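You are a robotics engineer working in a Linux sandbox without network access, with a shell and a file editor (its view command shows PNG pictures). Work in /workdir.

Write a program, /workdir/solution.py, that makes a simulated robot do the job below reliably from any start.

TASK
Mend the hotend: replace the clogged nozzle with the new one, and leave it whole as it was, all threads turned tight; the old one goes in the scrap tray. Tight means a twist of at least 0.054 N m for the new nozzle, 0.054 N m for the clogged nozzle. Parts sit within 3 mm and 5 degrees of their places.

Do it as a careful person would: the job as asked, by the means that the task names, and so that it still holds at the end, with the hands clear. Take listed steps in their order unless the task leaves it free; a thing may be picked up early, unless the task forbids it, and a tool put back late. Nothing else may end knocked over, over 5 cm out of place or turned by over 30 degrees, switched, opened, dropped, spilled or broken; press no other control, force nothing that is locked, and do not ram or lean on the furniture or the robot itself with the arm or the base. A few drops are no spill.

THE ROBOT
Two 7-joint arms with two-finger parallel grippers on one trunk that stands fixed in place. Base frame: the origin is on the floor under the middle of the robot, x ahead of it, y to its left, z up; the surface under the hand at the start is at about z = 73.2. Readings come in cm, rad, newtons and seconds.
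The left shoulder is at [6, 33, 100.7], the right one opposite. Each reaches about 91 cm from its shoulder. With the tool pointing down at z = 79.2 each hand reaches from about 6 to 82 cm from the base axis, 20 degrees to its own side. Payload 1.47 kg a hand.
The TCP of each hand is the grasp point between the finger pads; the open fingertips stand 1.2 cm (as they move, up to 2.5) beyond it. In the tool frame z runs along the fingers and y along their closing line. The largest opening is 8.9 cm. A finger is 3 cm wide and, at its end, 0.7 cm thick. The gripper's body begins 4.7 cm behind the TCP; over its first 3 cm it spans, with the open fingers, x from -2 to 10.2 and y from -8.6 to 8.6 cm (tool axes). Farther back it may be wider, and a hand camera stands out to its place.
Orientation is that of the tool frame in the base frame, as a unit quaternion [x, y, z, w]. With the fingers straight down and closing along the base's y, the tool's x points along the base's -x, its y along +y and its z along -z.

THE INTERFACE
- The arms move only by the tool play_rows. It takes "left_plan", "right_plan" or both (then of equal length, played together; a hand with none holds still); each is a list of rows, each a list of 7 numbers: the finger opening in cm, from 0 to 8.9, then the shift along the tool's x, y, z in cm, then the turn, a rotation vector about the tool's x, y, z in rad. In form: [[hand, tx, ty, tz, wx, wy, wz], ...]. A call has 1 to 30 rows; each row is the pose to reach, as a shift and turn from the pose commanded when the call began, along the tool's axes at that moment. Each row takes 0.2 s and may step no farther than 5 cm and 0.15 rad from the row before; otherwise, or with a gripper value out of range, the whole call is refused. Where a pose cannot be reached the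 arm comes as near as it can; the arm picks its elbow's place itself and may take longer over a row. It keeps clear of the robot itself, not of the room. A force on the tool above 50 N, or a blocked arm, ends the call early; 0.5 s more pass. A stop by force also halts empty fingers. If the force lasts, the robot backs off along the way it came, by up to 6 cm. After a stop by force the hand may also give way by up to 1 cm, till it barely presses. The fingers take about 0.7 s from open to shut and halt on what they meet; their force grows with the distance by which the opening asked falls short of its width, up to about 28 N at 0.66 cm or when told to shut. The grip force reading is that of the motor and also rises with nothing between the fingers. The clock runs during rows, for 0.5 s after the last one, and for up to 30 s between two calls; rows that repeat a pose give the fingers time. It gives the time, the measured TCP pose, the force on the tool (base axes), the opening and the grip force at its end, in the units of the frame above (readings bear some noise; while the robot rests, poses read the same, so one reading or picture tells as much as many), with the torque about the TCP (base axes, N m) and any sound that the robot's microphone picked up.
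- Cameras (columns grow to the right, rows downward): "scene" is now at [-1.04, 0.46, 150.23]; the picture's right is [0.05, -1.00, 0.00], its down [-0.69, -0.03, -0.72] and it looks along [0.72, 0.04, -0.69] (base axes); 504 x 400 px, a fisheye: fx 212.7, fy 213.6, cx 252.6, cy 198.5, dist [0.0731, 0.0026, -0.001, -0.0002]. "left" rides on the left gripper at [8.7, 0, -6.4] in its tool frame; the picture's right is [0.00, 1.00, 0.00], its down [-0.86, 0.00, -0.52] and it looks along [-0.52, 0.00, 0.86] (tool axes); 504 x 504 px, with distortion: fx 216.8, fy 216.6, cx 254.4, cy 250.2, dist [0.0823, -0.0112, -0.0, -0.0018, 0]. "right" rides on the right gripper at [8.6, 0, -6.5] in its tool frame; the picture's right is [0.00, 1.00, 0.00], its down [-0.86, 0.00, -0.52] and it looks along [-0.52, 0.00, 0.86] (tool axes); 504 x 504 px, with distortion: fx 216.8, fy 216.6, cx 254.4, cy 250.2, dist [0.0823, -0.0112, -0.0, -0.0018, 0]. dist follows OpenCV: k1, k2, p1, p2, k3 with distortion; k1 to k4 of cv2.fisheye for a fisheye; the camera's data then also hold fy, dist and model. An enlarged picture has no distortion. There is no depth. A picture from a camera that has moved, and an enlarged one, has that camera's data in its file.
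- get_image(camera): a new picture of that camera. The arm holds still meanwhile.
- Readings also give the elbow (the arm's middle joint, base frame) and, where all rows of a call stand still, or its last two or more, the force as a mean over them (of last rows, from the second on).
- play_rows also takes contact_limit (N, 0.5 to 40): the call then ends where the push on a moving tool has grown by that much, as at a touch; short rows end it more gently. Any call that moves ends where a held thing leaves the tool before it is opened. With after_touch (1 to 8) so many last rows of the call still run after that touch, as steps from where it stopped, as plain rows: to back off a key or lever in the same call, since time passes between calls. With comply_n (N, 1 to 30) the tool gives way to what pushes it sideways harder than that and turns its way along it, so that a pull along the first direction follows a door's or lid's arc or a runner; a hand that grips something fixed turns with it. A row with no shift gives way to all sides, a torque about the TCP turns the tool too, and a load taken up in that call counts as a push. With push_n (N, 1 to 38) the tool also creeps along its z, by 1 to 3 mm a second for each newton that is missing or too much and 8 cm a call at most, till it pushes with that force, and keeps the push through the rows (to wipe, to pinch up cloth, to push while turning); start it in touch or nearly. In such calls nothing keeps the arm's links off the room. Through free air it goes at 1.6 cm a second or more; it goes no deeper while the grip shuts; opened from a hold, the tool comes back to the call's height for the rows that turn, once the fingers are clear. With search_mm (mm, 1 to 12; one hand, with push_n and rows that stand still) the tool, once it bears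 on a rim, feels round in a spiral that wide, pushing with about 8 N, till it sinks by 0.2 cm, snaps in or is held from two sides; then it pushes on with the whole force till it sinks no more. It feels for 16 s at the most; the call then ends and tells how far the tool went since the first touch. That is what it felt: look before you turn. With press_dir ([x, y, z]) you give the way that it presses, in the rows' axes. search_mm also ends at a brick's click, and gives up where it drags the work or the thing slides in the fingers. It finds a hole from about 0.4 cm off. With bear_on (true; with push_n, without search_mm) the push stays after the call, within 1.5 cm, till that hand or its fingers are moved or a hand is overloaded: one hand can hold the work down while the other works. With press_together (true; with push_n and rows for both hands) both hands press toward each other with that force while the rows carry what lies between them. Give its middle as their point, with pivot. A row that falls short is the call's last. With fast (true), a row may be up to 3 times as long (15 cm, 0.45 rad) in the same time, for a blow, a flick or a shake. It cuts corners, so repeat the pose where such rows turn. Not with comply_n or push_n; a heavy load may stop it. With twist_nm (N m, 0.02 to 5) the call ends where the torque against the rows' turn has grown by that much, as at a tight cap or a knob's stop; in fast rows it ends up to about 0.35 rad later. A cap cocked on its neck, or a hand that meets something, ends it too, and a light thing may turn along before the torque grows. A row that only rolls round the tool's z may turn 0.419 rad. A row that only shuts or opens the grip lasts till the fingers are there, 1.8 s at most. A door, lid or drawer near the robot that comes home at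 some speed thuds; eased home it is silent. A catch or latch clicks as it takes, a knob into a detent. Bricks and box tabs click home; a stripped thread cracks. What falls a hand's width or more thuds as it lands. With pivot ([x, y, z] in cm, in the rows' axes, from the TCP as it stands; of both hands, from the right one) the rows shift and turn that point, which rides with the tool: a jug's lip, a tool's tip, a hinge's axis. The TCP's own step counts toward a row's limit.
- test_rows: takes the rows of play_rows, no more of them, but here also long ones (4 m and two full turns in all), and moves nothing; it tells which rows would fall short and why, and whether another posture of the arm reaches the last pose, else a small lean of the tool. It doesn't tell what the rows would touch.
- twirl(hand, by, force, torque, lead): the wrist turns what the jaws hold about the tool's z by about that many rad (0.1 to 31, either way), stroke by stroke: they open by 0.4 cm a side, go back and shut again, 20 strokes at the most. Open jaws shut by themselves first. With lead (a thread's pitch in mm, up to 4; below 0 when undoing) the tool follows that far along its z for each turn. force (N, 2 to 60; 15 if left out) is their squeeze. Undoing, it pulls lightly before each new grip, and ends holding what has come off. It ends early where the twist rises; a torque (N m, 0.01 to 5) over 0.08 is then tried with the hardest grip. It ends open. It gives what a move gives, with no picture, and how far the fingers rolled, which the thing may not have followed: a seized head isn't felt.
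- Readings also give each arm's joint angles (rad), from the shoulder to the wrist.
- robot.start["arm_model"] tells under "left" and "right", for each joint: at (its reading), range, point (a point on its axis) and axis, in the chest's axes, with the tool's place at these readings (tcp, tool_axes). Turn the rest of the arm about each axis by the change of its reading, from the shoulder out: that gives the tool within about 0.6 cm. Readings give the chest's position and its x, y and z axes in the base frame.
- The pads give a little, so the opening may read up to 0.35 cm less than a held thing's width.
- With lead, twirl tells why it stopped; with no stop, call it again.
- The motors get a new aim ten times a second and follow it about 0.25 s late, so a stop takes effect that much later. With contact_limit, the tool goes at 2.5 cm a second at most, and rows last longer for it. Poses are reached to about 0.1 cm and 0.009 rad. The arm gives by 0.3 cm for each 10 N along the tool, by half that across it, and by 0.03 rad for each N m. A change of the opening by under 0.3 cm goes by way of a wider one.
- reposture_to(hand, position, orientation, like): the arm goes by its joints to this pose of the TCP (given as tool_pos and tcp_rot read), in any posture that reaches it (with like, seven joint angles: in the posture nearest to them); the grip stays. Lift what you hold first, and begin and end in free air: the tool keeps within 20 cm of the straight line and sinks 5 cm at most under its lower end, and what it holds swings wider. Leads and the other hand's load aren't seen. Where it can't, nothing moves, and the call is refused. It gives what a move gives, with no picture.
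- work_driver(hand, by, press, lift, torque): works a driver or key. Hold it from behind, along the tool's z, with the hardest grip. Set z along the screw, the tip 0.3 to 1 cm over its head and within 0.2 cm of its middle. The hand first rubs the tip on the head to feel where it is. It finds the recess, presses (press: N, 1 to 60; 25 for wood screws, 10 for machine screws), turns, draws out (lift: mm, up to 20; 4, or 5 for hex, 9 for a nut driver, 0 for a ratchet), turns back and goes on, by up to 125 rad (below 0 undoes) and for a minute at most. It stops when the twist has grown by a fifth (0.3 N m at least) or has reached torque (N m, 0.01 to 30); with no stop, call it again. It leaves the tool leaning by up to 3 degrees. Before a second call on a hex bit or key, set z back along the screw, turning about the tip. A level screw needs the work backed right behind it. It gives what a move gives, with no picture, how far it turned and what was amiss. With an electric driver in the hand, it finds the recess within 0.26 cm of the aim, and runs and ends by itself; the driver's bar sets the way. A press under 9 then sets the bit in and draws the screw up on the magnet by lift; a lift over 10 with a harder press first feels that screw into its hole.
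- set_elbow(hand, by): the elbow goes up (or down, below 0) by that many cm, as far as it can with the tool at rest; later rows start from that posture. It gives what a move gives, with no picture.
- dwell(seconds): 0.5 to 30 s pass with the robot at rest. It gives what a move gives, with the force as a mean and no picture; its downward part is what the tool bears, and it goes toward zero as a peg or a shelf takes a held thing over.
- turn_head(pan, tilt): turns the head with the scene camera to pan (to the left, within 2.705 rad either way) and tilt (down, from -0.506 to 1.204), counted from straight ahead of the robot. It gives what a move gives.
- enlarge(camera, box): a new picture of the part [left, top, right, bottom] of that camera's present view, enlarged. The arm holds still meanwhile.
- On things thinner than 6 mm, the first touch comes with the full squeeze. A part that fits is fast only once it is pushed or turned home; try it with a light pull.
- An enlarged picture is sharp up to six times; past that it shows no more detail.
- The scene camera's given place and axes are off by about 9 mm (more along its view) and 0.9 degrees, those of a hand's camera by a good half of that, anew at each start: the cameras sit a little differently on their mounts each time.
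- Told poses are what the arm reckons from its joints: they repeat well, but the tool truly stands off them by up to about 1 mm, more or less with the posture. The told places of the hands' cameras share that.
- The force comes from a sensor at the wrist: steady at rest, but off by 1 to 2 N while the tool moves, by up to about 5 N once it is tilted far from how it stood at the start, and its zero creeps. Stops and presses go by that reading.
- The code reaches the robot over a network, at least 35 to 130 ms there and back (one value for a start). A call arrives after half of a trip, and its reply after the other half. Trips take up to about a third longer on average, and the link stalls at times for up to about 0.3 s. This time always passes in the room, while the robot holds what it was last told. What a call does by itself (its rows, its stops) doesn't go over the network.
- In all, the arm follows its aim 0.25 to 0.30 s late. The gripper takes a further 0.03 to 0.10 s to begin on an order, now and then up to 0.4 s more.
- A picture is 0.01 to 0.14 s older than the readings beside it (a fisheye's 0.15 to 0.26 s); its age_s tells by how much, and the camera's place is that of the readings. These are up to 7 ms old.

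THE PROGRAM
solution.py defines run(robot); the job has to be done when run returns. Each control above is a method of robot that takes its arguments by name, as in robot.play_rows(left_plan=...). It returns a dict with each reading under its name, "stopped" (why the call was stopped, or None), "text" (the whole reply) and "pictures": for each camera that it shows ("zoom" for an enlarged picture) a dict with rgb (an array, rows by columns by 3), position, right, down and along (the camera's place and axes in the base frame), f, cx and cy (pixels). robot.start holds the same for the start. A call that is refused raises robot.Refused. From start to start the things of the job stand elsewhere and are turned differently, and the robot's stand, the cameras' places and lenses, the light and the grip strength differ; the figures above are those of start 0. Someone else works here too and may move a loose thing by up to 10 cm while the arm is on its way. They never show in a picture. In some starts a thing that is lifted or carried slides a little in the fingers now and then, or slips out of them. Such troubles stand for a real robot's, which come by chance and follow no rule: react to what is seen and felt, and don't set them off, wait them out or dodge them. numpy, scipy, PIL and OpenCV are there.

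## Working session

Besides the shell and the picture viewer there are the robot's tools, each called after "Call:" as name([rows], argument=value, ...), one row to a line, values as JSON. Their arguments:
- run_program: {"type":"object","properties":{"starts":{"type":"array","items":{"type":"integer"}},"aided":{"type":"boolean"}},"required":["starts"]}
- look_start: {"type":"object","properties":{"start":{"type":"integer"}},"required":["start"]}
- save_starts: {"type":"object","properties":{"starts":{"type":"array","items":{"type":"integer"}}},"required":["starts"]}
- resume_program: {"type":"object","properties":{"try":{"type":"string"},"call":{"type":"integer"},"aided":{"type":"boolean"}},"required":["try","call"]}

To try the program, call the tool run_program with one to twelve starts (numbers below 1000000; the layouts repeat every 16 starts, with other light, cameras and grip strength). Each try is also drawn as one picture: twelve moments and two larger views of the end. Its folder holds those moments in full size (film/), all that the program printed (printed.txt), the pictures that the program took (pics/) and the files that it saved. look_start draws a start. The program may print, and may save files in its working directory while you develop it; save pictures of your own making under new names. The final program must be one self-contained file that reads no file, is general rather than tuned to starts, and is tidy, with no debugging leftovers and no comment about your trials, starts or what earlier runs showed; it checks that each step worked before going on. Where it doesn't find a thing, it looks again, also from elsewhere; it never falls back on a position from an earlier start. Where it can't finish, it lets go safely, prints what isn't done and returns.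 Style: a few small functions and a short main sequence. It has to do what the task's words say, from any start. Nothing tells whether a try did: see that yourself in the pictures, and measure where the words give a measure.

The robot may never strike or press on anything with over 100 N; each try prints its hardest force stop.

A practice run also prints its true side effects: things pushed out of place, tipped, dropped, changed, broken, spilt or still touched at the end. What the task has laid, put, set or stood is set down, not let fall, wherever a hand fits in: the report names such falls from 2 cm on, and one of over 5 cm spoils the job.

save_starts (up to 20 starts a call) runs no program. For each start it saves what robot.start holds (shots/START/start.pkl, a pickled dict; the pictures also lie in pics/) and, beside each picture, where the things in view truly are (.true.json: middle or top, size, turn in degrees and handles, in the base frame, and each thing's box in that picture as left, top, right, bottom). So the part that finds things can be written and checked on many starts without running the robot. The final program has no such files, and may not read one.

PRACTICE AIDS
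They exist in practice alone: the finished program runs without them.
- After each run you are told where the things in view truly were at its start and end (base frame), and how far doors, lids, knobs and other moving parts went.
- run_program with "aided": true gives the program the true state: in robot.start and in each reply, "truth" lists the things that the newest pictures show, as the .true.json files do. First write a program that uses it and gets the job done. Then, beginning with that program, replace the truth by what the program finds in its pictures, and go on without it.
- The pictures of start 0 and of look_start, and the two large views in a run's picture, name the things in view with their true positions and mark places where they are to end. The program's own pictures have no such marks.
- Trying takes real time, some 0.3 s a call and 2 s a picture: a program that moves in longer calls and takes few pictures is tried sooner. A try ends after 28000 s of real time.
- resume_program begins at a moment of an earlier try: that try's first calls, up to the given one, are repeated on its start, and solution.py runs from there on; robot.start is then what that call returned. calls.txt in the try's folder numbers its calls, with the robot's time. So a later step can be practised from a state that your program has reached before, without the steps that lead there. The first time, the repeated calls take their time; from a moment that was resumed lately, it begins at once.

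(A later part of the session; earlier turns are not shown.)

View /tmp/a.png

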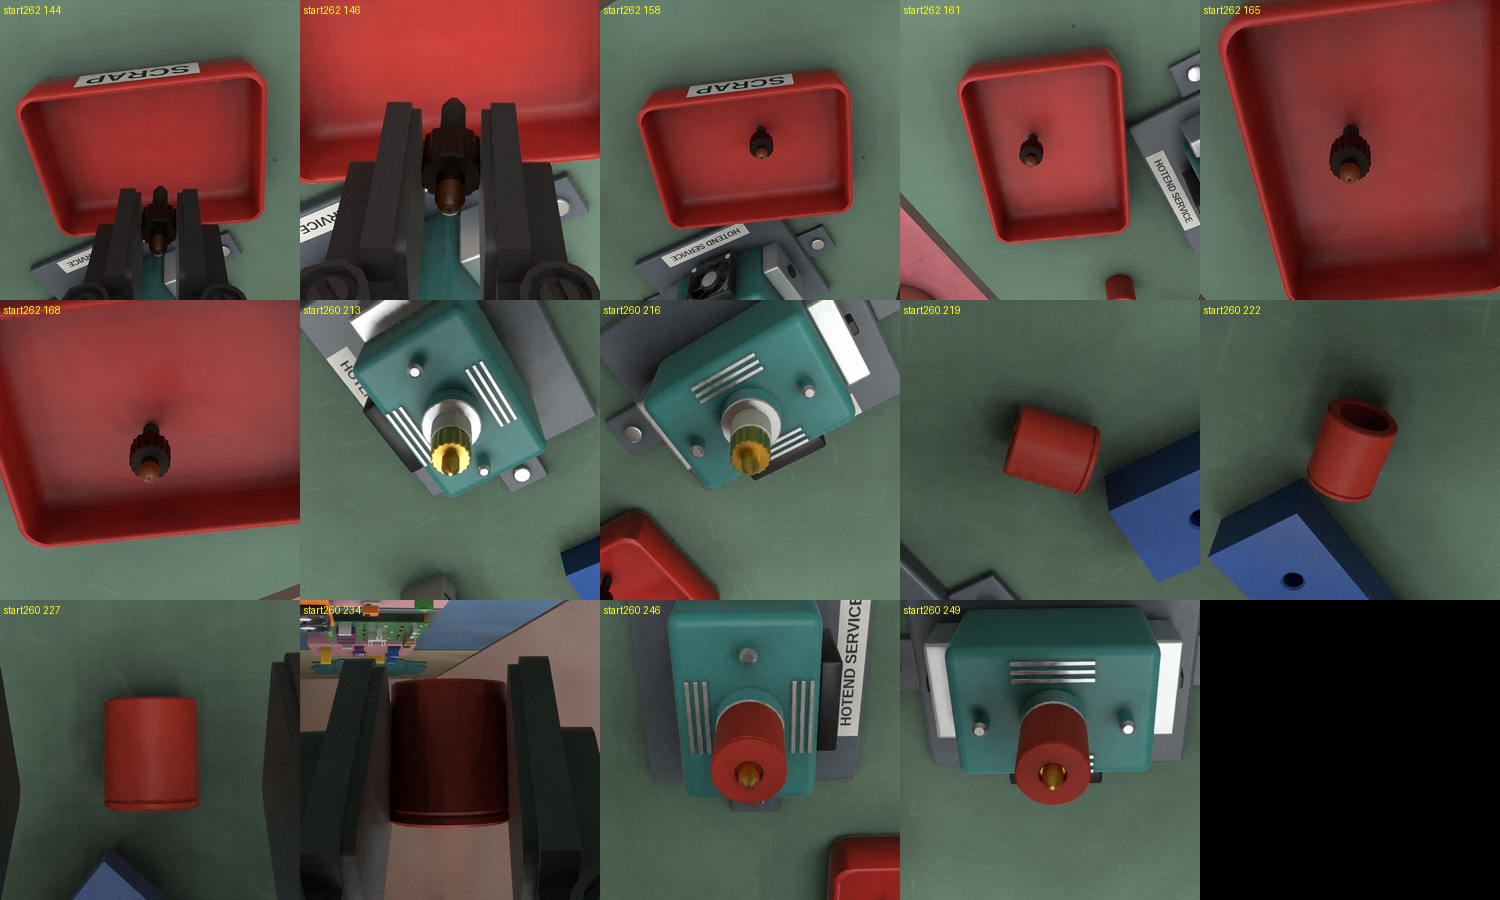

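View /workdir/runs/055_start262/film.png

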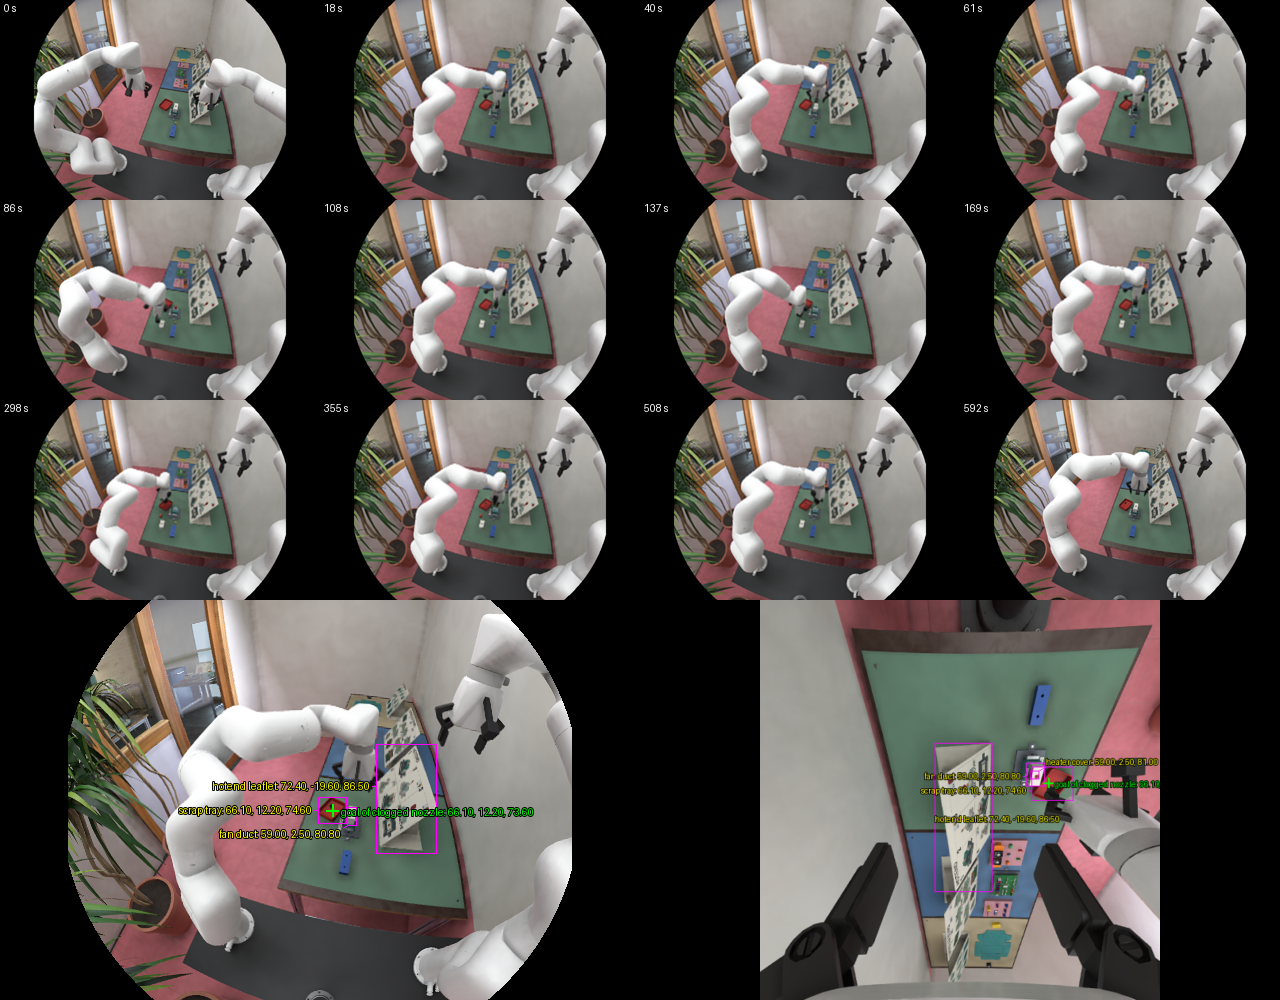

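Call:
run_program(starts=[264,265,266,267,269,270,271,284,288,291,298])

```text
start 264: the program ran to its end; ended at 652 s after 274 calls; force stops 0; side effects: none; picture: runs/056_start264/film.png
truly, at the start (base frame, cm): new nozzle middle [49.2, 5.1, 74.9], turned -44.0 degrees; fan duct middle [59.0, -2.5, 80.8], turned -180.0 degrees; scrap top [79.1, 1.9, 73.6], turned 145.0 degrees; hotend leaflet middle [65.9, -23.4, 86.5], turned 176.0 degrees
truly, at the end (base frame, cm): new nozzle middle [59.0, -2.5, 81.2], turned -42.0 degrees; heater cover middle [59.0, -2.5, 81.0], turned 177.0 degrees; fan duct middle [59.0, -2.5, 80.8], turned -180.0 degrees; clogged nozzle middle [76.6, 4.4, 74.3], turned 60.0 degrees; scrap top [79.1, 1.8, 73.6], turned 145.0 degrees; hotend leaflet middle [65.9, -23.4, 86.5], turned 176.0 degrees; scrap tray middle [79.1, 1.8, 74.6], turned 145.0 degrees
The hotend is mended.

start 265: the program ran to its end; ended at 605 s after 248 calls; force stops 0; side effects: none; picture: runs/056_start265/film.png
truly, at the start (base frame, cm): new nozzle middle [50.9, 2.1, 75.3], turned -98.0 degrees; heater cover middle [59.0, 2.5, 81.0], turned -180.0 degrees; fan duct middle [59.0, 2.5, 80.8], turned -180.0 degrees; clogged nozzle middle [59.0, 2.5, 81.2], turned -180.0 degrees; scrap top [79.5, 0.0, 73.6], turned -167.0 degrees; hotend leaflet middle [58.6, -20.4, 86.5], turned -173.0 degrees
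truly, at the end (base frame, cm): new nozzle middle [59.0, 2.5, 81.2], turned -95.0 degrees; heater cover middle [59.0, 2.5, 81.0], turned -180.0 degrees; fan duct middle [59.0, 2.5, 80.8], turned -180.0 degrees; clogged nozzle middle [77.4, 0.0, 74.3], turned -159.0 degrees; scrap top [79.5, 0.0, 73.6], turned -167.0 degrees; hotend leaflet middle [58.6, -20.4, 86.5], turned -173.0 degrees; scrap tray middle [79.5, 0.0, 74.6], turned -167.0 degrees
The hotend is mended.

start 266: the program ran to its end; ended at 652 s after 253 calls; force stops 0; side effects: none; picture: runs/056_start266/film.png
truly, at the start (base frame, cm): new nozzle middle [32.5, 0.6, 73.9], turned 82.0 degrees; heater cover middle [59.0, 2.5, 81.0], turned -180.0 degrees; fan duct middle [59.0, 2.5, 80.8], turned -180.0 degrees; clogged nozzle middle [59.0, 2.5, 81.2], turned -180.0 degrees; scrap top [81.3, 4.2, 73.6], turned 176.0 degrees
truly, at the end (base frame, cm): new nozzle middle [59.0, 2.5, 81.2], turned 177.0 degrees; heater cover middle [59.0, 2.5, 81.0], turned -180.0 degrees; fan duct middle [59.0, 2.5, 80.8], turned 180.0 degrees; clogged nozzle middle [78.2, 5.2, 74.3], turned -87.0 degrees; scrap top [81.3, 4.2, 73.6], turned 177.0 degrees; hotend leaflet middle [71.4, -18.7, 86.5], turned 173.0 degrees; scrap tray middle [81.3, 4.2, 74.6], turned 177.0 degrees
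The hotend is mended.

start 267: the program ran to its end; ended at 594 s after 250 calls; force stops 0; side effects: none; picture: runs/056_start267/film.png
truly, at the start (base frame, cm): new nozzle middle [64.3, -1.0, 74.9], turned 27.0 degrees; heater cover middle [54.0, 2.5, 81.0], turned -180.0 degrees; fan duct middle [54.0, 2.5, 80.8], turned -180.0 degrees; scrap top [65.4, 12.9, 73.6], turned -168.0 degrees; hotend leaflet middle [57.9, -22.2, 86.5], turned -179.0 degrees; scrap tray middle [65.4, 12.9, 74.6], turned -168.0 degrees
truly, at the end (base frame, cm): new nozzle middle [54.0, 2.5, 81.2], turned 30.0 degrees; heater cover middle [54.0, 2.5, 81.0], turned -180.0 degrees; fan duct middle [54.0, 2.5, 80.8], turned -180.0 degrees; clogged nozzle middle [64.4, 13.5, 75.3], turned -63.0 degrees; scrap top [65.4, 12.9, 73.6], turned -168.0 degrees; scrap tray middle [65.4, 12.9, 74.6], turned -168.0 degrees; hotend leaflet middle [57.9, -22.2, 86.5], turned -179.0 degrees; terminal plug middle [93.2, 1.7, 75.0], turned -180.0 degrees
The hotend is mended.

start 269: the program ran to its end; ended at 624 s after 250 calls; force stops 0; side effects: none; picture: runs/056_start269/film.png
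truly, at the start (base frame, cm): new nozzle middle [54.8, -6.9, 74.9], turned 84.0 degrees; heater cover middle [59.0, 2.5, 81.0], turned -180.0 degrees; fan duct middle [59.0, 2.5, 80.8], turned -180.0 degrees; clogged nozzle middle [59.0, 2.5, 81.2], turned -180.0 degrees; scrap top [81.2, -0.2, 73.6], turned -173.0 degrees; hotend leaflet middle [67.8, -26.4, 86.5], turned 175.0 degrees
truly, at the end (base frame, cm): new nozzle middle [59.0, 2.5, 81.2], turned 88.0 degrees; heater cover middle [59.0, 2.5, 81.0], turned -180.0 degrees; fan duct middle [59.0, 2.5, 80.8], turned -180.0 degrees; clogged nozzle middle [79.7, 0.3, 74.3], turned -150.0 degrees; scrap top [81.2, -0.2, 73.6], turned -173.0 degrees; scrap tray middle [81.2, -0.2, 74.6], turned -173.0 degrees; hotend leaflet middle [67.8, -26.4, 86.5], turned 175.0 degrees; terminal plug middle [98.2, 1.7, 75.0], turned -180.0 degrees
The hotend is mended.

start 270: the program ran to its end; ended at 608 s after 250 calls; force stops 0; side effects: none; picture: runs/056_start270/film.png
truly, at the start (base frame, cm): new nozzle middle [47.7, 10.6, 74.9], turned 149.0 degrees; heater cover middle [59.0, 2.5, 81.0], turned -180.0 degrees; fan duct middle [59.0, 2.5, 80.8], turned -180.0 degrees; scrap top [81.2, 2.0, 73.6], turned -148.0 degrees; hotend leaflet middle [56.0, -24.5, 86.5], turned -169.0 degrees
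truly, at the end (base frame, cm): new nozzle middle [59.0, 2.5, 81.2], turned 152.0 degrees; heater cover middle [59.0, 2.5, 81.0], turned 180.0 degrees; fan duct middle [59.0, 2.5, 80.8], turned -180.0 degrees; clogged nozzle middle [79.4, 1.1, 74.3], turned -126.0 degrees; scrap top [81.2, 2.0, 73.6], turned -148.0 degrees; hotend leaflet middle [56.0, -24.5, 86.5], turned -169.0 degrees; scrap tray middle [81.2, 2.0, 74.6], turned -148.0 degrees
The hotend is mended.

start 271: the program ran to its end; ended at 624 s after 263 calls; force stops 0; side effects: none; picture: runs/056_start271/film.png
truly, at the start (base frame, cm): new nozzle middle [46.6, -8.7, 74.9], turned 159.0 degrees; heater cover middle [59.0, 2.5, 81.0], turned -180.0 degrees; fan duct middle [59.0, 2.5, 80.8], turned -180.0 degrees; scrap top [73.9, 6.8, 73.6], turned -171.0 degrees; hotend leaflet middle [64.7, -25.7, 86.5], turned 165.0 degrees; scrap tray middle [73.9, 6.8, 74.6], turned -171.0 degrees
truly, at the end (base frame, cm): new nozzle middle [59.0, 2.5, 81.2], turned 161.0 degrees; heater cover middle [59.0, 2.5, 81.0], turned 180.0 degrees; fan duct middle [59.0, 2.5, 80.8], turned 180.0 degrees; clogged nozzle middle [72.9, 7.7, 75.3], turned -122.0 degrees; scrap top [73.9, 6.8, 73.6], turned -171.0 degrees; scrap tray middle [73.9, 6.8, 74.6], turned -171.0 degrees; hotend leaflet middle [64.7, -25.7, 86.5], turned 165.0 degrees
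The hotend is mended.

start 284: the program ran to its end; ended at 635 s after 254 calls; force stops 0; side effects: none; picture: runs/056_start284/film.png
truly, at the start (base frame, cm): new nozzle middle [70.6, 10.4, 74.9], turned 133.0 degrees; heater cover middle [59.0, 2.5, 81.0], turned -180.0 degrees; fan duct middle [59.0, 2.5, 80.8], turned -180.0 degrees; clogged nozzle middle [59.0, 2.5, 81.2], turned -180.0 degrees; scrap top [71.3, -11.4, 73.6], turned -174.0 degrees; hotend leaflet middle [67.6, -28.5, 86.5], turned -180.0 degrees
truly, at the end (base frame, cm): new nozzle middle [59.0, 2.5, 81.2], turned 136.0 degrees; heater cover middle [59.0, 2.5, 81.0], turned 180.0 degrees; fan duct middle [59.0, 2.5, 80.8], turned 180.0 degrees; clogged nozzle middle [67.5, -10.5, 74.3], turned -91.0 degrees; scrap top [71.3, -11.4, 73.6], turned -174.0 degrees; scrap tray middle [71.3, -11.4, 74.6], turned -174.0 degrees; hotend leaflet middle [67.6, -28.5, 86.5], turned -180.0 degrees
The hotend is mended.

start 288: the program ran to its end; ended at 712 s after 313 calls; force stops 0; side effects: none; picture: runs/056_start288/film.png
truly, at the start (base frame, cm): new nozzle middle [47.7, -7.2, 73.9], turned 66.0 degrees; heater cover middle [59.0, -2.5, 81.0], turned -180.0 degrees; fan duct middle [59.0, -2.5, 80.8], turned -180.0 degrees; scrap top [74.3, -1.4, 73.6], turned -148.0 degrees; hotend leaflet middle [65.7, -33.2, 86.5], turned -178.0 degrees
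truly, at the end (base frame, cm): new nozzle middle [59.0, -2.5, 81.2], turned 81.0 degrees; heater cover middle [59.0, -2.5, 81.0], turned -103.0 degrees; fan duct middle [59.0, -2.5, 80.8], turned -179.0 degrees; clogged nozzle middle [72.9, -0.5, 74.3], turned -149.0 degrees; scrap top [74.3, -1.4, 73.6], turned -148.0 degrees; scrap tray middle [74.3, -1.4, 74.6], turned -148.0 degrees; hotend leaflet middle [65.7, -33.2, 86.5], turned -178.0 degrees; terminal plug middle [98.2, -3.3, 75.0], turned -180.0 degrees
Setback: the fingers missed the heater cover.
The hotend is mended.

start 291: the program ran to its end; ended at 593 s after 255 calls; force stops 0; side effects: none; picture: runs/056_start291/film.png
truly, at the start (base frame, cm): new nozzle middle [79.9, -35.2, 74.9], turned 117.0 degrees; heater cover middle [72.5, -26.0, 81.0], turned -90.0 degrees; fan duct middle [72.5, -26.0, 80.8], turned -90.0 degrees; scrap top [66.3, -3.8, 73.6], turned -81.0 degrees; scrap tray middle [66.3, -3.8, 74.6], turned -81.0 degrees; flat fuse middle [68.3, 16.0, 75.0], turned 0.0 degrees; flat fuse middle [68.3, 22.0, 75.0], turned 0.0 degrees; terminal plug middle [73.3, 13.2, 75.0], turned -90.0 degrees; terminal plug middle [73.3, 19.0, 74.9], turned -90.0 degrees; terminal plug middle [73.3, 24.8, 74.9], turned -90.0 degrees; fan bridge middle [79.1, 19.0, 75.8], turned -90.0 degrees
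truly, at the end (base frame, cm): new nozzle middle [72.5, -26.0, 81.2], turned 120.0 degrees; heater cover middle [72.5, -26.0, 81.0], turned -90.0 degrees; fan duct middle [72.5, -26.0, 80.8], turned -90.0 degrees; scrap top [66.4, -3.8, 73.6], turned -81.0 degrees; hotend leaflet middle [96.5, -34.1, 86.5], turned -96.0 degrees; scrap tray middle [66.4, -3.8, 74.6], turned -81.0 degrees; terminal plug middle [73.3, 13.2, 75.0], turned -90.0 degrees
The hotend is mended.

start 298: the program ran to its end; ended at 619 s after 254 calls; force stops 0; side effects: none; picture: runs/056_start298/film.png
truly, at the start (base frame, cm): new nozzle middle [32.5, 0.6, 73.9], turned 82.0 degrees; heater cover middle [59.0, 2.5, 81.0], turned -180.0 degrees; fan duct middle [59.0, 2.5, 80.8], turned -180.0 degrees; scrap top [81.3, 4.2, 73.6], turned 176.0 degrees; hotend leaflet middle [71.4, -18.7, 86.5], turned 173.0 degrees
truly, at the end (base frame, cm): new nozzle middle [59.0, 2.5, 81.2], turned 165.0 degrees; heater cover middle [59.0, 2.5, 81.0], turned 180.0 degrees; fan duct middle [59.0, 2.5, 80.8], turned 180.0 degrees; clogged nozzle middle [78.6, 5.3, 74.3], turned -84.0 degrees; scrap top [81.3, 4.2, 73.6], turned 177.0 degrees; hotend leaflet middle [71.4, -18.7, 86.5], turned 173.0 degrees; scrap tray middle [81.3, 4.2, 74.6], turned 177.0 degrees; terminal plug middle [98.2, 1.7, 75.0], turned -180.0 degrees
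The hotend is mended.
```

```bash
cd /workdir && cmp solution.py dev/sol_v5.py && echo same && ls runs | tail -8 && ls runs/056_start291 && ls runs/056_start291/pics | tail -30 && cat runs/056_start291/printed.txt | tail -40 && cat dev/sheet.py
```

```text
same
056_start267
056_start269
056_start270
056_start271
056_start284
056_start288
056_start291
056_start298
calls.txt
film
film.png
pics
printed.txt
solution.py
211_zoom.json
211_zoom.png
214_zoom.json
214_zoom.png
218_zoom.json
218_zoom.png
221_zoom.json
221_zoom.png
225_zoom.json
225_zoom.png
233_zoom.json
233_zoom.png
244_zoom.json
244_zoom.png
247_zoom.json
247_zoom.png
251_zoom.json
251_zoom.png
254_zoom.json
254_zoom.png
258_zoom.json
258_zoom.png
266_zoom.json
266_zoom.png
274_zoom.json
274_zoom.png
285_zoom.json
285_zoom.png
289_zoom.json
289_zoom.png
The hotend is mended.
import sys, glob, os
from PIL import Image, ImageDraw
run, a, b = sys.argv[1], int(sys.argv[2]), int(sys.argv[3]); w = int(sys.argv[4]) if len(sys.argv) > 4 else 230
fs = [f for f in sorted(glob.glob(f'/workdir/runs/{run}/pics/*.png')) if a <= int(os.path.basename(f)[:3]) <= b]
c = 1400 // w; S = Image.new('RGB', (c * w, -(-len(fs) // c) * w))
for i, f in enumerate(fs):
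    im = Image.open(f).convert('RGB').resize((w, w)); ImageDraw.Draw(im).text((4, 4), os.path.basename(f)[:3], fill='yellow'); S.paste(im, (i % c * w, i // c * w))
S.save('/tmp/a.png')
```

```bash
cd /workdir && sed -n 1,420p solution.py
```

```text
"""Mend the hotend: duct and cover off, clogged nozzle into the scrap tray, new nozzle in and tight, cover and duct on.

Things are found by colour and measured by laying their edges on enlarged pictures of the working hand's camera.
A step is repeated till a look shows that it has worked. Lengths are in cm, angles in rad, frames are 4 x 4 matrices.
"""
import contextlib
import functools
import itertools

import cv2
import numpy as np
from numpy.linalg import inv, norm
from scipy.optimize import minimize
from scipy.spatial.transform import Rotation

X, Y, Z = np.eye(3)
OPEN, TABLE, HOVER = 8.9, 73.2, 6.0
# The twist asked for in each call, in N m. The lower one is for a weak grip; it too is over the 0.054 that is tight.
TORQUES = [0.08] * 4 + [0.068] * 3
# A thing is held from above if the cosine between its axis and the tool's is below this.
SQUARE = -0.98
DICE = np.random.default_rng(0)
YAWS = np.radians(np.arange(-180, 180, 15))
# How far a fit may shift along and turn about x, y and z.
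ON_TABLE, LEVEL, FREE = [1, 1, 0, 0, 0, 0.15], [0.3, 0.3, 0.3, 0, 0, 0.15], [0.3, 0.3, 0.3, 0.2, 0.2, 0.2]
SLID, TIPPED = [0.3, 0.05, 0.3, 0, 0, 0], [0.3, 0.05, 0.3, 0, 0.3, 0]
CAMERA_SLACK = [0.5, 0.5, 0.5, 0.012, 0.012, 0.012]
# Ranges of log(red / green), log(blue / green) and log(brightest of the three), each taken against the mat's.
COLOURS = {"mat": ((-0.1, -0.1, -1.2), (0.1, 0.1, 1)), "white": ((0.1, -0.02, -0.35), (0.45, 0.3, 9)),
           "teal": ((-2, 0.05, -1.8), (-0.12, 0.4, 1.2)), "red": ((0.8, -0.3, -1.8), (4, 0.4, 2)),
           "blue": ((-1, 0.45, -1.3), (0.2, 2, 2)), "brass": ((0.15, -4, -1.5), (1.1, -0.25, 3)),
           "black": ((0.1, -0.5, -9), (2, 0.4, -0.8)), "bright": ((0.1, -0.02, 0.4), (0.45, 0.3, 9))}


class Trouble(Exception):
    """A step did not work."""


class NoWay(Trouble):
    """The hand cannot get where it is wanted."""


class Lost(Trouble):
    """A search from all sides did not find the thing."""


def turn(vector):
    return cv2.Rodrigues(np.asarray(vector, float))[0]


def turn_of(rot):
    return Rotation.from_matrix(rot).as_rotvec()


def unit(vector):
    return vector / norm(vector, axis=-1, keepdims=True)


def swing(a, b):
    """The least turn that takes direction a to direction b."""
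    axis = np.cross(a, b)
    size = norm(axis)
    return axis / max(size, 1e-9) * np.arctan2(size, a @ b)


def pose(pos, rot=np.eye(3)):
    frame = np.eye(4)
    frame[:3, :3], frame[:3, 3] = rot, pos
    return frame


def apply(frame, points):
    return np.asarray(points) @ frame[:3, :3].T + frame[:3, 3]


def shifted(frame, by):
    return pose(frame[:3, 3] + by, frame[:3, :3])


def above(tool, by):
    """The tool's frame drawn back as steeply as it can be without a shift along the closing line."""
    return shifted(tool, by * unit(Z - tool[2, 1] * tool[:3, 1]))


def apart(a, b):
    """The distance and the angle between two frames."""
    return norm(a[:3, 3] - b[:3, 3]), norm(turn_of(a[:3, :3].T @ b[:3, :3]))


def heading(frame):
    return np.arctan2(frame[1, 0], frame[0, 0])


def pointing(yaw, tilt=0.0):
    """Fingers down, the camera looking toward yaw; a tilt above 0 lowers the camera."""
    return turn(Z * yaw) @ turn(Y * (np.pi - tilt))


def fingertip(gap):
    """How far the fingertips stand beyond the TCP."""
    return np.interp(gap, [0, 1.4, 2.2, 3.2, 5, 6.6, 8.9], [2.45, 2.5, 2.5, 2.45, 2.25, 1.93, 1.2])


class Arm:
    def __init__(self, robot, side):
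        self.robot, self.side = robot, side
        self.model = {k: np.array(v) for k, v in robot.start["arm_model"][side].items()}
        self.chest = pose(robot.start["chest position"], np.array(robot.start["chest axes"]).T)
        self.shoulder = apply(self.chest, self.model["point"][0])
        self.read(robot.start)
        self.opening = OPEN
        self.mount = inv(self.tool) @ camera_frame(robot.start["pictures"][side])
        self.camera_error, self.mat_colour, self.lens = np.eye(4), None, None

    def read(self, reply):
        rot = Rotation.from_quat(reply[self.side + "_tcp_rot"]).as_matrix()
        self.tool = pose(reply[self.side + "_tool_pos"], rot)
        self.joints = np.array(reply[self.side + "_joint angles"])
        self.gap = reply[self.side + "_finger_gap"]
        return reply

    def chain(self, joints):
        """The tool's frame and each joint's point and axis."""
        frame, points, axes = self.chest, [], []
        for point, axis, by in zip(self.model["point"], self.model["axis"], joints - self.model["at"]):
            points.append(apply(frame, point))
            axes.append(frame[:3, :3] @ axis)
            rot = turn(unit(axis) * by)
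            frame = frame @ pose(point - rot @ point, rot)
        return frame @ pose(self.model["tcp"], self.model["tool_axes"].T), np.array(points), np.array(axes)

    def posture(self, goal):
        """Joint angles for a tool frame, with the elbow up, or None."""
        joints = np.array([0, 0.4, 0, 1.5, 0, 1.1, 0])
        freedom = np.array([1, 1, 0.02, 1, 1, 1, 0])
        for _ in range(60):
            tool, points, axes = self.chain(joints)
            tip, along = tool[:3, 3], tool[:3, 2]
            error = np.r_[(goal[:3, 3] - tip) / 30, swing(along, goal[:3, 2])]
            size = norm(error)
            if size < 1e-3:
                break
            slope = np.hstack([np.cross(axes, tip - points) / 30, axes - np.outer(axes @ along, along)]).T
            step = freedom * (slope.T @ np.linalg.solve(slope * freedom @ slope.T + 1e-3 * np.eye(6), error))
            joints = joints + step * min(1, 0.2 / np.abs(step).max())
        joints[6] = turn_of(goal[:3, :3] @ tool[:3, :3].T) @ axes[6]
        low, high = self.model["range"].T
        within = np.all((joints > low + 0.1) & (joints < high - 0.1)) and joints[3] > 0.35
        return joints if size < 1e-3 and within else None

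    def travel(self, goal, joints, splits=3):
        """Go by the joints, in shorter stretches if the robot will not go all the way at once. Tells of a stop."""
        try:
            reply = self.robot.reposture_to(hand=self.side, position=goal[:3, 3].tolist(), like=joints.tolist(),
                                            orientation=Rotation.from_matrix(goal[:3, :3]).as_quat().tolist())
        except self.robot.Refused:
            if not splits:
                raise
            halfway = (self.joints + joints) / 2
            return self.travel(self.chain(halfway)[0], halfway, splits - 1) or self.travel(goal, joints, splits - 1)
        return bool(self.read(reply)["stopped"])

    def play(self, rows, **options):
        rows = [[float(self.opening), *map(float, row)] for row in rows]
        return self.read(self.robot.play_rows(**{self.side + "_plan": rows}, **options))

    def move(self, goal, step=2.0, **options):
        """Go along a straight line; tells whether something stopped the move."""
        way = inv(self.tool) @ goal
        way = np.r_[way[:3, 3], turn_of(way[:3, :3])]
        count = int(np.clip(np.ceil(max(norm(way[:3]) / step, norm(way[3:]) / 0.12)), 1, 30))
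        return bool(self.play([way * (i + 1) / count for i in range(count)], **options)["stopped"])

    def grip(self, opening):
        self.opening = opening
        self.play(np.zeros((3, 6)))

    def settle(self, goal):
        for _ in range(3):
            miss, angle = apart(self.tool, goal)
            if (miss < 0.025 and angle < 0.006) or self.move(goal, contact_limit=5):
                return

    def twirl(self, by, **options):
        """Gives why the turning stopped, if it did."""
        reply = self.robot.twirl(hand=self.side, by=by, force=30, lead=float(np.sign(by)), **options)
        return self.read(reply)["stopped"] or ""

    def look(self, target=None, width=None):
        """The camera's whole picture, or an enlarged one of so many cm round the target."""
        self.read(self.robot.dwell(seconds=0.5))
        if target is None:
            picture = self.robot.get_image(camera=self.side)["pictures"][self.side]
            if self.lens is None:
                red, green, blue = picture["rgb"].astype(float).transpose(2, 0, 1)
                greenish = (green > 1.05 * red) & (green > blue) & (green > 50)
                self.mat_colour = np.median(picture["rgb"][greenish], axis=0)
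                self.lens = View(picture, self)
            return View(picture, self)
        target = apply(self.lens.told @ inv(self.tool @ self.mount), target)
        side = int(np.clip(width * self.lens.scale(target), 84, 400))
        left, top = np.clip(self.lens.project(target) - side / 2, 0, len(self.lens.rgb) - side).astype(int).tolist()
        reply = self.robot.enlarge(camera=self.side, box=[left, top, left + side, top + side])
        return View(reply["pictures"]["zoom"], self)


# Shapes of the things, each in its own frame with z up from the middle of its foot.

def grid(low, high, step):
    axes = [np.linspace(a, b, int(np.ceil((b - a) / step)) + 1) for a, b in zip(low, high)]
    return np.stack(np.meshgrid(*axes, indexing="ij"), axis=-1).reshape(-1, 3)


def ring(radius, z):
    angles = np.linspace(0, 2 * np.pi, 36, endpoint=False)
    return np.c_[radius * np.cos(angles), radius * np.sin(angles), np.full(36, z)]


def loop(points):
    return list(zip(points, np.roll(points, 1, axis=0)))


def prism(outline, half_width):
    """The edges of a prism that has this outline in x and z."""
    front, back = (np.insert(np.array(outline, float), 1, y, axis=1) for y in (-half_width, half_width))
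    return loop(front) + loop(back) + list(zip(front, back))


class Box:
    """With lean, its sides in y lean inward by that much for each cm of height."""

    def __init__(self, low, high, lean=0.0):
        self.middle, self.half, self.lean = np.add(high, low) / 2, np.abs(np.subtract(high, low)) / 2, lean
        self.corners = self.middle + self.half * list(itertools.product((-1, 1), repeat=3))
        self.corners[:, 1] -= lean * self.corners[:, 2] * np.sign(self.corners[:, 1])

    def distance(self, points):
        beyond = np.abs(points - self.middle) - self.half
        beyond[..., 1] += self.lean * points[..., 2]
        return norm(np.maximum(beyond, 0), axis=-1) + np.minimum(beyond.max(-1), 0)

    def lines(self, eye):
        return []


class Round:
    def __init__(self, bottom, top, radius, top_radius=None):
        self.heights, self.radii = np.array([bottom, top]), np.array([radius, top_radius or radius])
        self.corners = np.vstack([ring(r, z) for r, z in zip(self.radii, self.heights)])

    def distance(self, points):
        z = points[..., 2]
        aside = np.hypot(points[..., 0], points[..., 1]) - np.interp(z, self.heights, self.radii)
        return np.maximum(aside, np.maximum(self.heights[0] - z, z - self.heights[1]))

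    def lines(self, eye):
        radius = self.radii[0] + np.diff(self.radii)[0] / np.diff(self.heights)[0] * (eye[2] - self.heights[0])
        spread = np.arccos(np.clip(radius / np.hypot(*eye[:2]), -1, 1))
        return [[(r * np.cos(a), r * np.sin(a), z) for r, z in zip(self.radii, self.heights)]
                for a in np.arctan2(eye[1], eye[0]) + np.array([-spread, spread])]


class Shape:
    """Solid parts, the lines that show on them, and swatches: (colour, points, weight).

    A weight below 0 says that the colour is not to be seen at those points. A thing to be grasped has a width
    between the fingers and a hold: (height of the grip, how far past it the fingertips reach).
    """

    def __init__(self, name, parts, lines=(), colour=None, swatches=(), width=None, hold=None):
        self.name, self.parts, self.lines, self.width, self.hold = name, parts, list(lines), width, hold
        self.open = width and min(width + 1.8, OPEN)
        self.round = isinstance(parts[0], Round)
        self.corners = np.vstack([part.corners for part in parts])
        self.bounds = Box(self.corners.min(0), self.corners.max(0))
        self.middle, self.size = self.bounds.middle, 2 * self.bounds.half.max()
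        self.swatches = list(swatches)
        if colour:
            dice, reach = np.random.default_rng(0), self.size * 0.15
            inside = np.vstack([dice.dirichlet(np.full(len(c), 1 / len(c)), 50 // len(parts)) @ c
                                for c in (part.corners for part in parts)])
            around = dice.uniform(-1, 1, (2000, 3)) * (self.bounds.half + 2 * reach) + self.middle
            around = around[abs(self.distance(around) / reach - 1) < 0.6][:40]
            self.swatches = [(colour, inside, 1), (colour, around, -0.6), ("mat", around, 0.6)]

    def distance(self, points):
        away = self.bounds.distance(points)
        near = away < 2 + self.size / 5
        away[near] = np.min([part.distance(points[near]) for part in self.parts], axis=0)
        return away

    def turned_like(self, frame, model):
        """Of the frames in which the shape looks the same, the one that is turned most like the model."""
        spins = np.radians(np.arange(0, 360, 0.5 if self.round else 180))
        return min((frame @ pose(np.zeros(3), turn(Z * by)) for by in spins), key=lambda other: apart(other, model)[1])

    def edges(self, eye):
        """Evenly spaced points on the edges, with the edges' directions."""
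        lines = np.array([line for part in self.parts for line in part.lines(eye)] + self.lines, float)
        spans = lines[:, 1] - lines[:, 0]
        lengths = norm(spans, axis=1)
        ends = np.cumsum(lengths)
        places = (np.arange(400) + 0.5) / 400 * ends[-1]
        index = np.searchsorted(ends, places)
        return lines[index, 1] - unit(spans[index]) * (ends[index] - places)[:, None], unit(spans[index])


def rims(*circles):
    return [line for radius, z in circles for line in loop(ring(radius, z))]


def nozzle(name, colour):
    parts = [Round(0, 0.22, 0.19, 0.29), Round(0.22, 1.58, 0.29), Round(1.58, 2.54, 0.67), Round(2.54, 3.06, 0.3),
             Round(3.06, 3.5, 0.3, 0.06)]
    lines = rims((0.19, 0), (0.67, 1.58), (0.67, 2.54), (0.06, 3.5))
    return Shape(name, parts, lines, colour, width=1.4, hold=(2.07, 0.35))


def tray_outline(z):
    return np.array([(x * (5.1 + 0.9 * np.cos(a)), y * (3.6 + 0.9 * np.sin(a)), z)
                     for x, y in ((1, 1), (-1, 1), (-1, -1), (1, -1)) for a in np.linspace(0, np.pi / 2, 4)[::x * y]])


def leaflet_face(xs, zs):
    return np.array([(x, 0.566 * z - 15, z) for x, z in itertools.product(xs, zs)])


NEW, OLD = nozzle("new nozzle", "brass"), nozzle("clogged nozzle", "black")
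COVER = Shape("heater cover", [Round(0, 2.47, 1.11)], rims((1.11, 0), (0.77, 0), (1.11, 2.47), (0.38, 2.47)), "red",
              width=2.2, hold=(1.6, 0.7))
COVER_FLATS = np.radians(np.arange(15, 360, 30))
COVER_MARKS = Shape("groove and holes", COVER.parts, rims((1.11, 2.2), (0.77, 0), (0.41, 2.47)))
DUCT = Shape("fan duct", [Box((-3.3, -1.6, 0), (-1.7, 1.6, 3.9)), Box((1.7, -1.6, 0), (3.3, 1.6, 3.9)),
                          Box((-3.3, -1.6, 3.58), (3.3, 1.6, 3.9))],
             rims((0.72, 3.9)) + prism([(-3.3, 0), (-1.7, 0), (-1.7, 3.58), (1.7, 3.58), (1.7, 0), (3.3, 0),
                                        (3.3, 3.9), (-3.3, 3.9)], 1.6), "white", width=6.6, hold=(2.8, 0.95))
HOTEND = Shape("hotend", [Box((-6, -5, 0), (6, 5, 0.5)), Box((-8.6, -1.2, 0), (8.6, 1.2, 0.6)),
                          Box((-5.2, -1.8, 0), (5.2, 1.8, 3.6)), Box((-3.6, -2.3, 0), (3.6, 2.3, 5.6)),
                          Box((-1.9, -3.1, 0), (1.9, 3.1, 5)), Box((-2.7, -0.2, 0), (2.7, 0.2, 6.4)),
                          Round(5.6, 6.55, 1.1), Round(6.55, 7.75, 0.75)],
               swatches=[("teal", grid((-3.3, -2.1, 3.5), (3.3, 2.1, 5.5), 1.5), 1), ("mat", ring(11, 0), 1),
                         ("bright", grid((-3, -1.3, 9.5), (3, 1.3, 9.5), 1), 1),
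                         ("mat", grid((-5.5, -4.5, 0.5), (5.5, 4.5, 0.5), 2), -1)])
BLOCK = Shape("nozzle holder", [Box((-5, -1.8, 0), (5, 1.8, 2))],
              prism([(-5, 0), (5, 0), (5, 2), (-5, 2)], 1.8), "blue")
TRAY = Shape("scrap tray", [Box((-6, -4.5, 0), (6, 4.5, 0.4)),
                            Box((-5.6, -4.5, 0), (-6, 4.5, 2.8)), Box((-6, -4.1, 0), (6, -4.5, 2.8)),
                            Box((5.6, -4.5, 0), (6, 4.5, 2.8)), Box((-6, 4.1, 0), (6, 4.5, 2.8))],
             loop(tray_outline(2.8)) + loop(tray_outline(0)),
             swatches=[("red", grid((-5.4, -3.9, 2.5), (5.4, 3.9, 2.5), 1.5), 1),
                       ("red", tray_outline(2.5) * [1.15, 1.2, 1], -1)])
LEAFLET = Shape("leaflet", [Box((-21, -15, 0), (21, 15, 26.5), lean=0.566)],
                loop(leaflet_face((-21, 21), (0, 26.5))[[0, 1, 3, 2]]),
                swatches=[("white", leaflet_face(range(-20, 21, 5), range(1, 26, 6)), 1),
                          ("white", leaflet_face(range(-20, 21, 2), [1.2]), 1),
                          ("white", leaflet_face((-20.3, 20.3), range(1, 26, 2)), 1),
                          ("white", leaflet_face((-23, -21.8, 21.8, 23), range(0, 26, 2)), -1),
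                          ("mat", grid((-21, -16.2, 0), (21, -16.2, 0), 2), 1)])
IDLE_HAND = Shape("other hand", [Box((-8, -10, -35), (11, 10, 3))])
BACK = Shape("space behind the leaflet", [Box((-50, 10, -20), (50, 80, 100))])
SEAT_HEIGHTS = {DUCT: 5.6, COVER: 6.55, OLD: 6.2, NEW: 6.2}
# How far from these things others are set down, where there is room.
BERTHS = {LEAFLET: 18, TRAY: 10, NEW: 9}
# How far over its seat a nozzle rests on its thread before it is turned in.
THREAD = 0.3
# The push that seats a part, and the rims that it has to pass: (height over its seat, play).
FITS = {DUCT: (14, [(0.6, 0.08)]), COVER: (5, [(2.2, 0.1), (1.1, 0.05)]), NEW: (3, [(1.5, 0.12)])}


@functools.lru_cache(maxsize=None)
def hand(gap):
    """The hand in the tool's frame, and points on it with the room that each is to have."""
    g, tip = gap / 2, fingertip(gap)
    parts = [Box((-2.8, -4.8, -16), (2.8, 4.8, -4.7)), Box((-5.5, -1.6, -13), (-2, 1.6, -7.5)),
             Box((7.4, -1.3, -9), (10.2, 1.3, -4.5)), Box((3, -0.5, -12), (7.4, 0.5, -8)),
             Box((-5, -5, -28), (5, 5, -15))]
    for s in (-1, 1):
        parts += [Box((-1.5, g * s, tip - 3.3), (1.5, (g + 0.75) * s, tip)),
                  Box((-1.5, g * s, tip - 6), (1.5, (g + 2.2) * s, tip - 3.3)),
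                  Box((-1.5, g * s, -8), (1.5, min(g + 5.2, 8.6) * s, tip - 6))]
    points = np.vstack([grid(p.corners[0], p.corners[-1], max(0.5, p.half.max() / 2.5)) for p in parts])
    return Shape("hand", parts[5:]), points, 0.08 + 0.08 * (tip - points[:, 2])


# Seeing.

def camera_frame(picture):
    axes = np.array([picture[k] for k in ("right", "down", "along")]).T
    return pose(picture["position"], Rotation.from_matrix(axes).as_matrix())


class View:
    """A picture of an arm's camera. It shares that camera's error: its true frame in the told one."""

    def __init__(self, picture, arm):
        self.rgb = cv2.GaussianBlur(picture["rgb"].astype(np.float32), (0, 0), 0.8)
        tones = np.log((self.rgb + 4) / (arm.mat_colour + 4), dtype=np.float32)
        self.tones = np.dstack([tones[..., 0] - tones[..., 1], tones[..., 2] - tones[..., 1], tones.max(2)])
        self.tool, self.told, self.error = arm.tool, arm.tool @ arm.mount, arm.camera_error
        self.fingers = (hand(round(arm.gap, 1))[0], self.tool)
        self.focal = np.array([picture["f"], picture.get("fy", picture["f"])])
        self.centre = np.array([picture["cx"], picture["cy"]])
        self.dist = picture.get("dist", np.zeros(2))

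    def eye(self):
        return (self.told @ self.error)[:3, 3]

    def scale(self, point):
        """Pixels for each cm."""
        return self.focal[0] / norm(point - self.eye())

    def project(self, points, error=None):
        frame = self.told @ (self.error if error is None else error)
        local = (np.asarray(points) - frame[:3, 3]) @ frame[:3, :3]
        flat = local[..., :2] / np.maximum(local[..., 2:], 0.1)
        r2 = np.minimum((flat ** 2).sum(-1, keepdims=True), 3)
        return flat * (1 + r2 * (self.dist[0] + r2 * self.dist[1])) * self.focal + self.centre

    def mask(self, colour):
        return cv2.inRange(self.tones, *COLOURS[colour]).astype(np.float32) / 255
```

```bash
cd /workdir && python3 dev/sheet.py 056_start291 110 200 280 && ls runs/056_start291/pics/*.png | wc -l
```

```text
58
```

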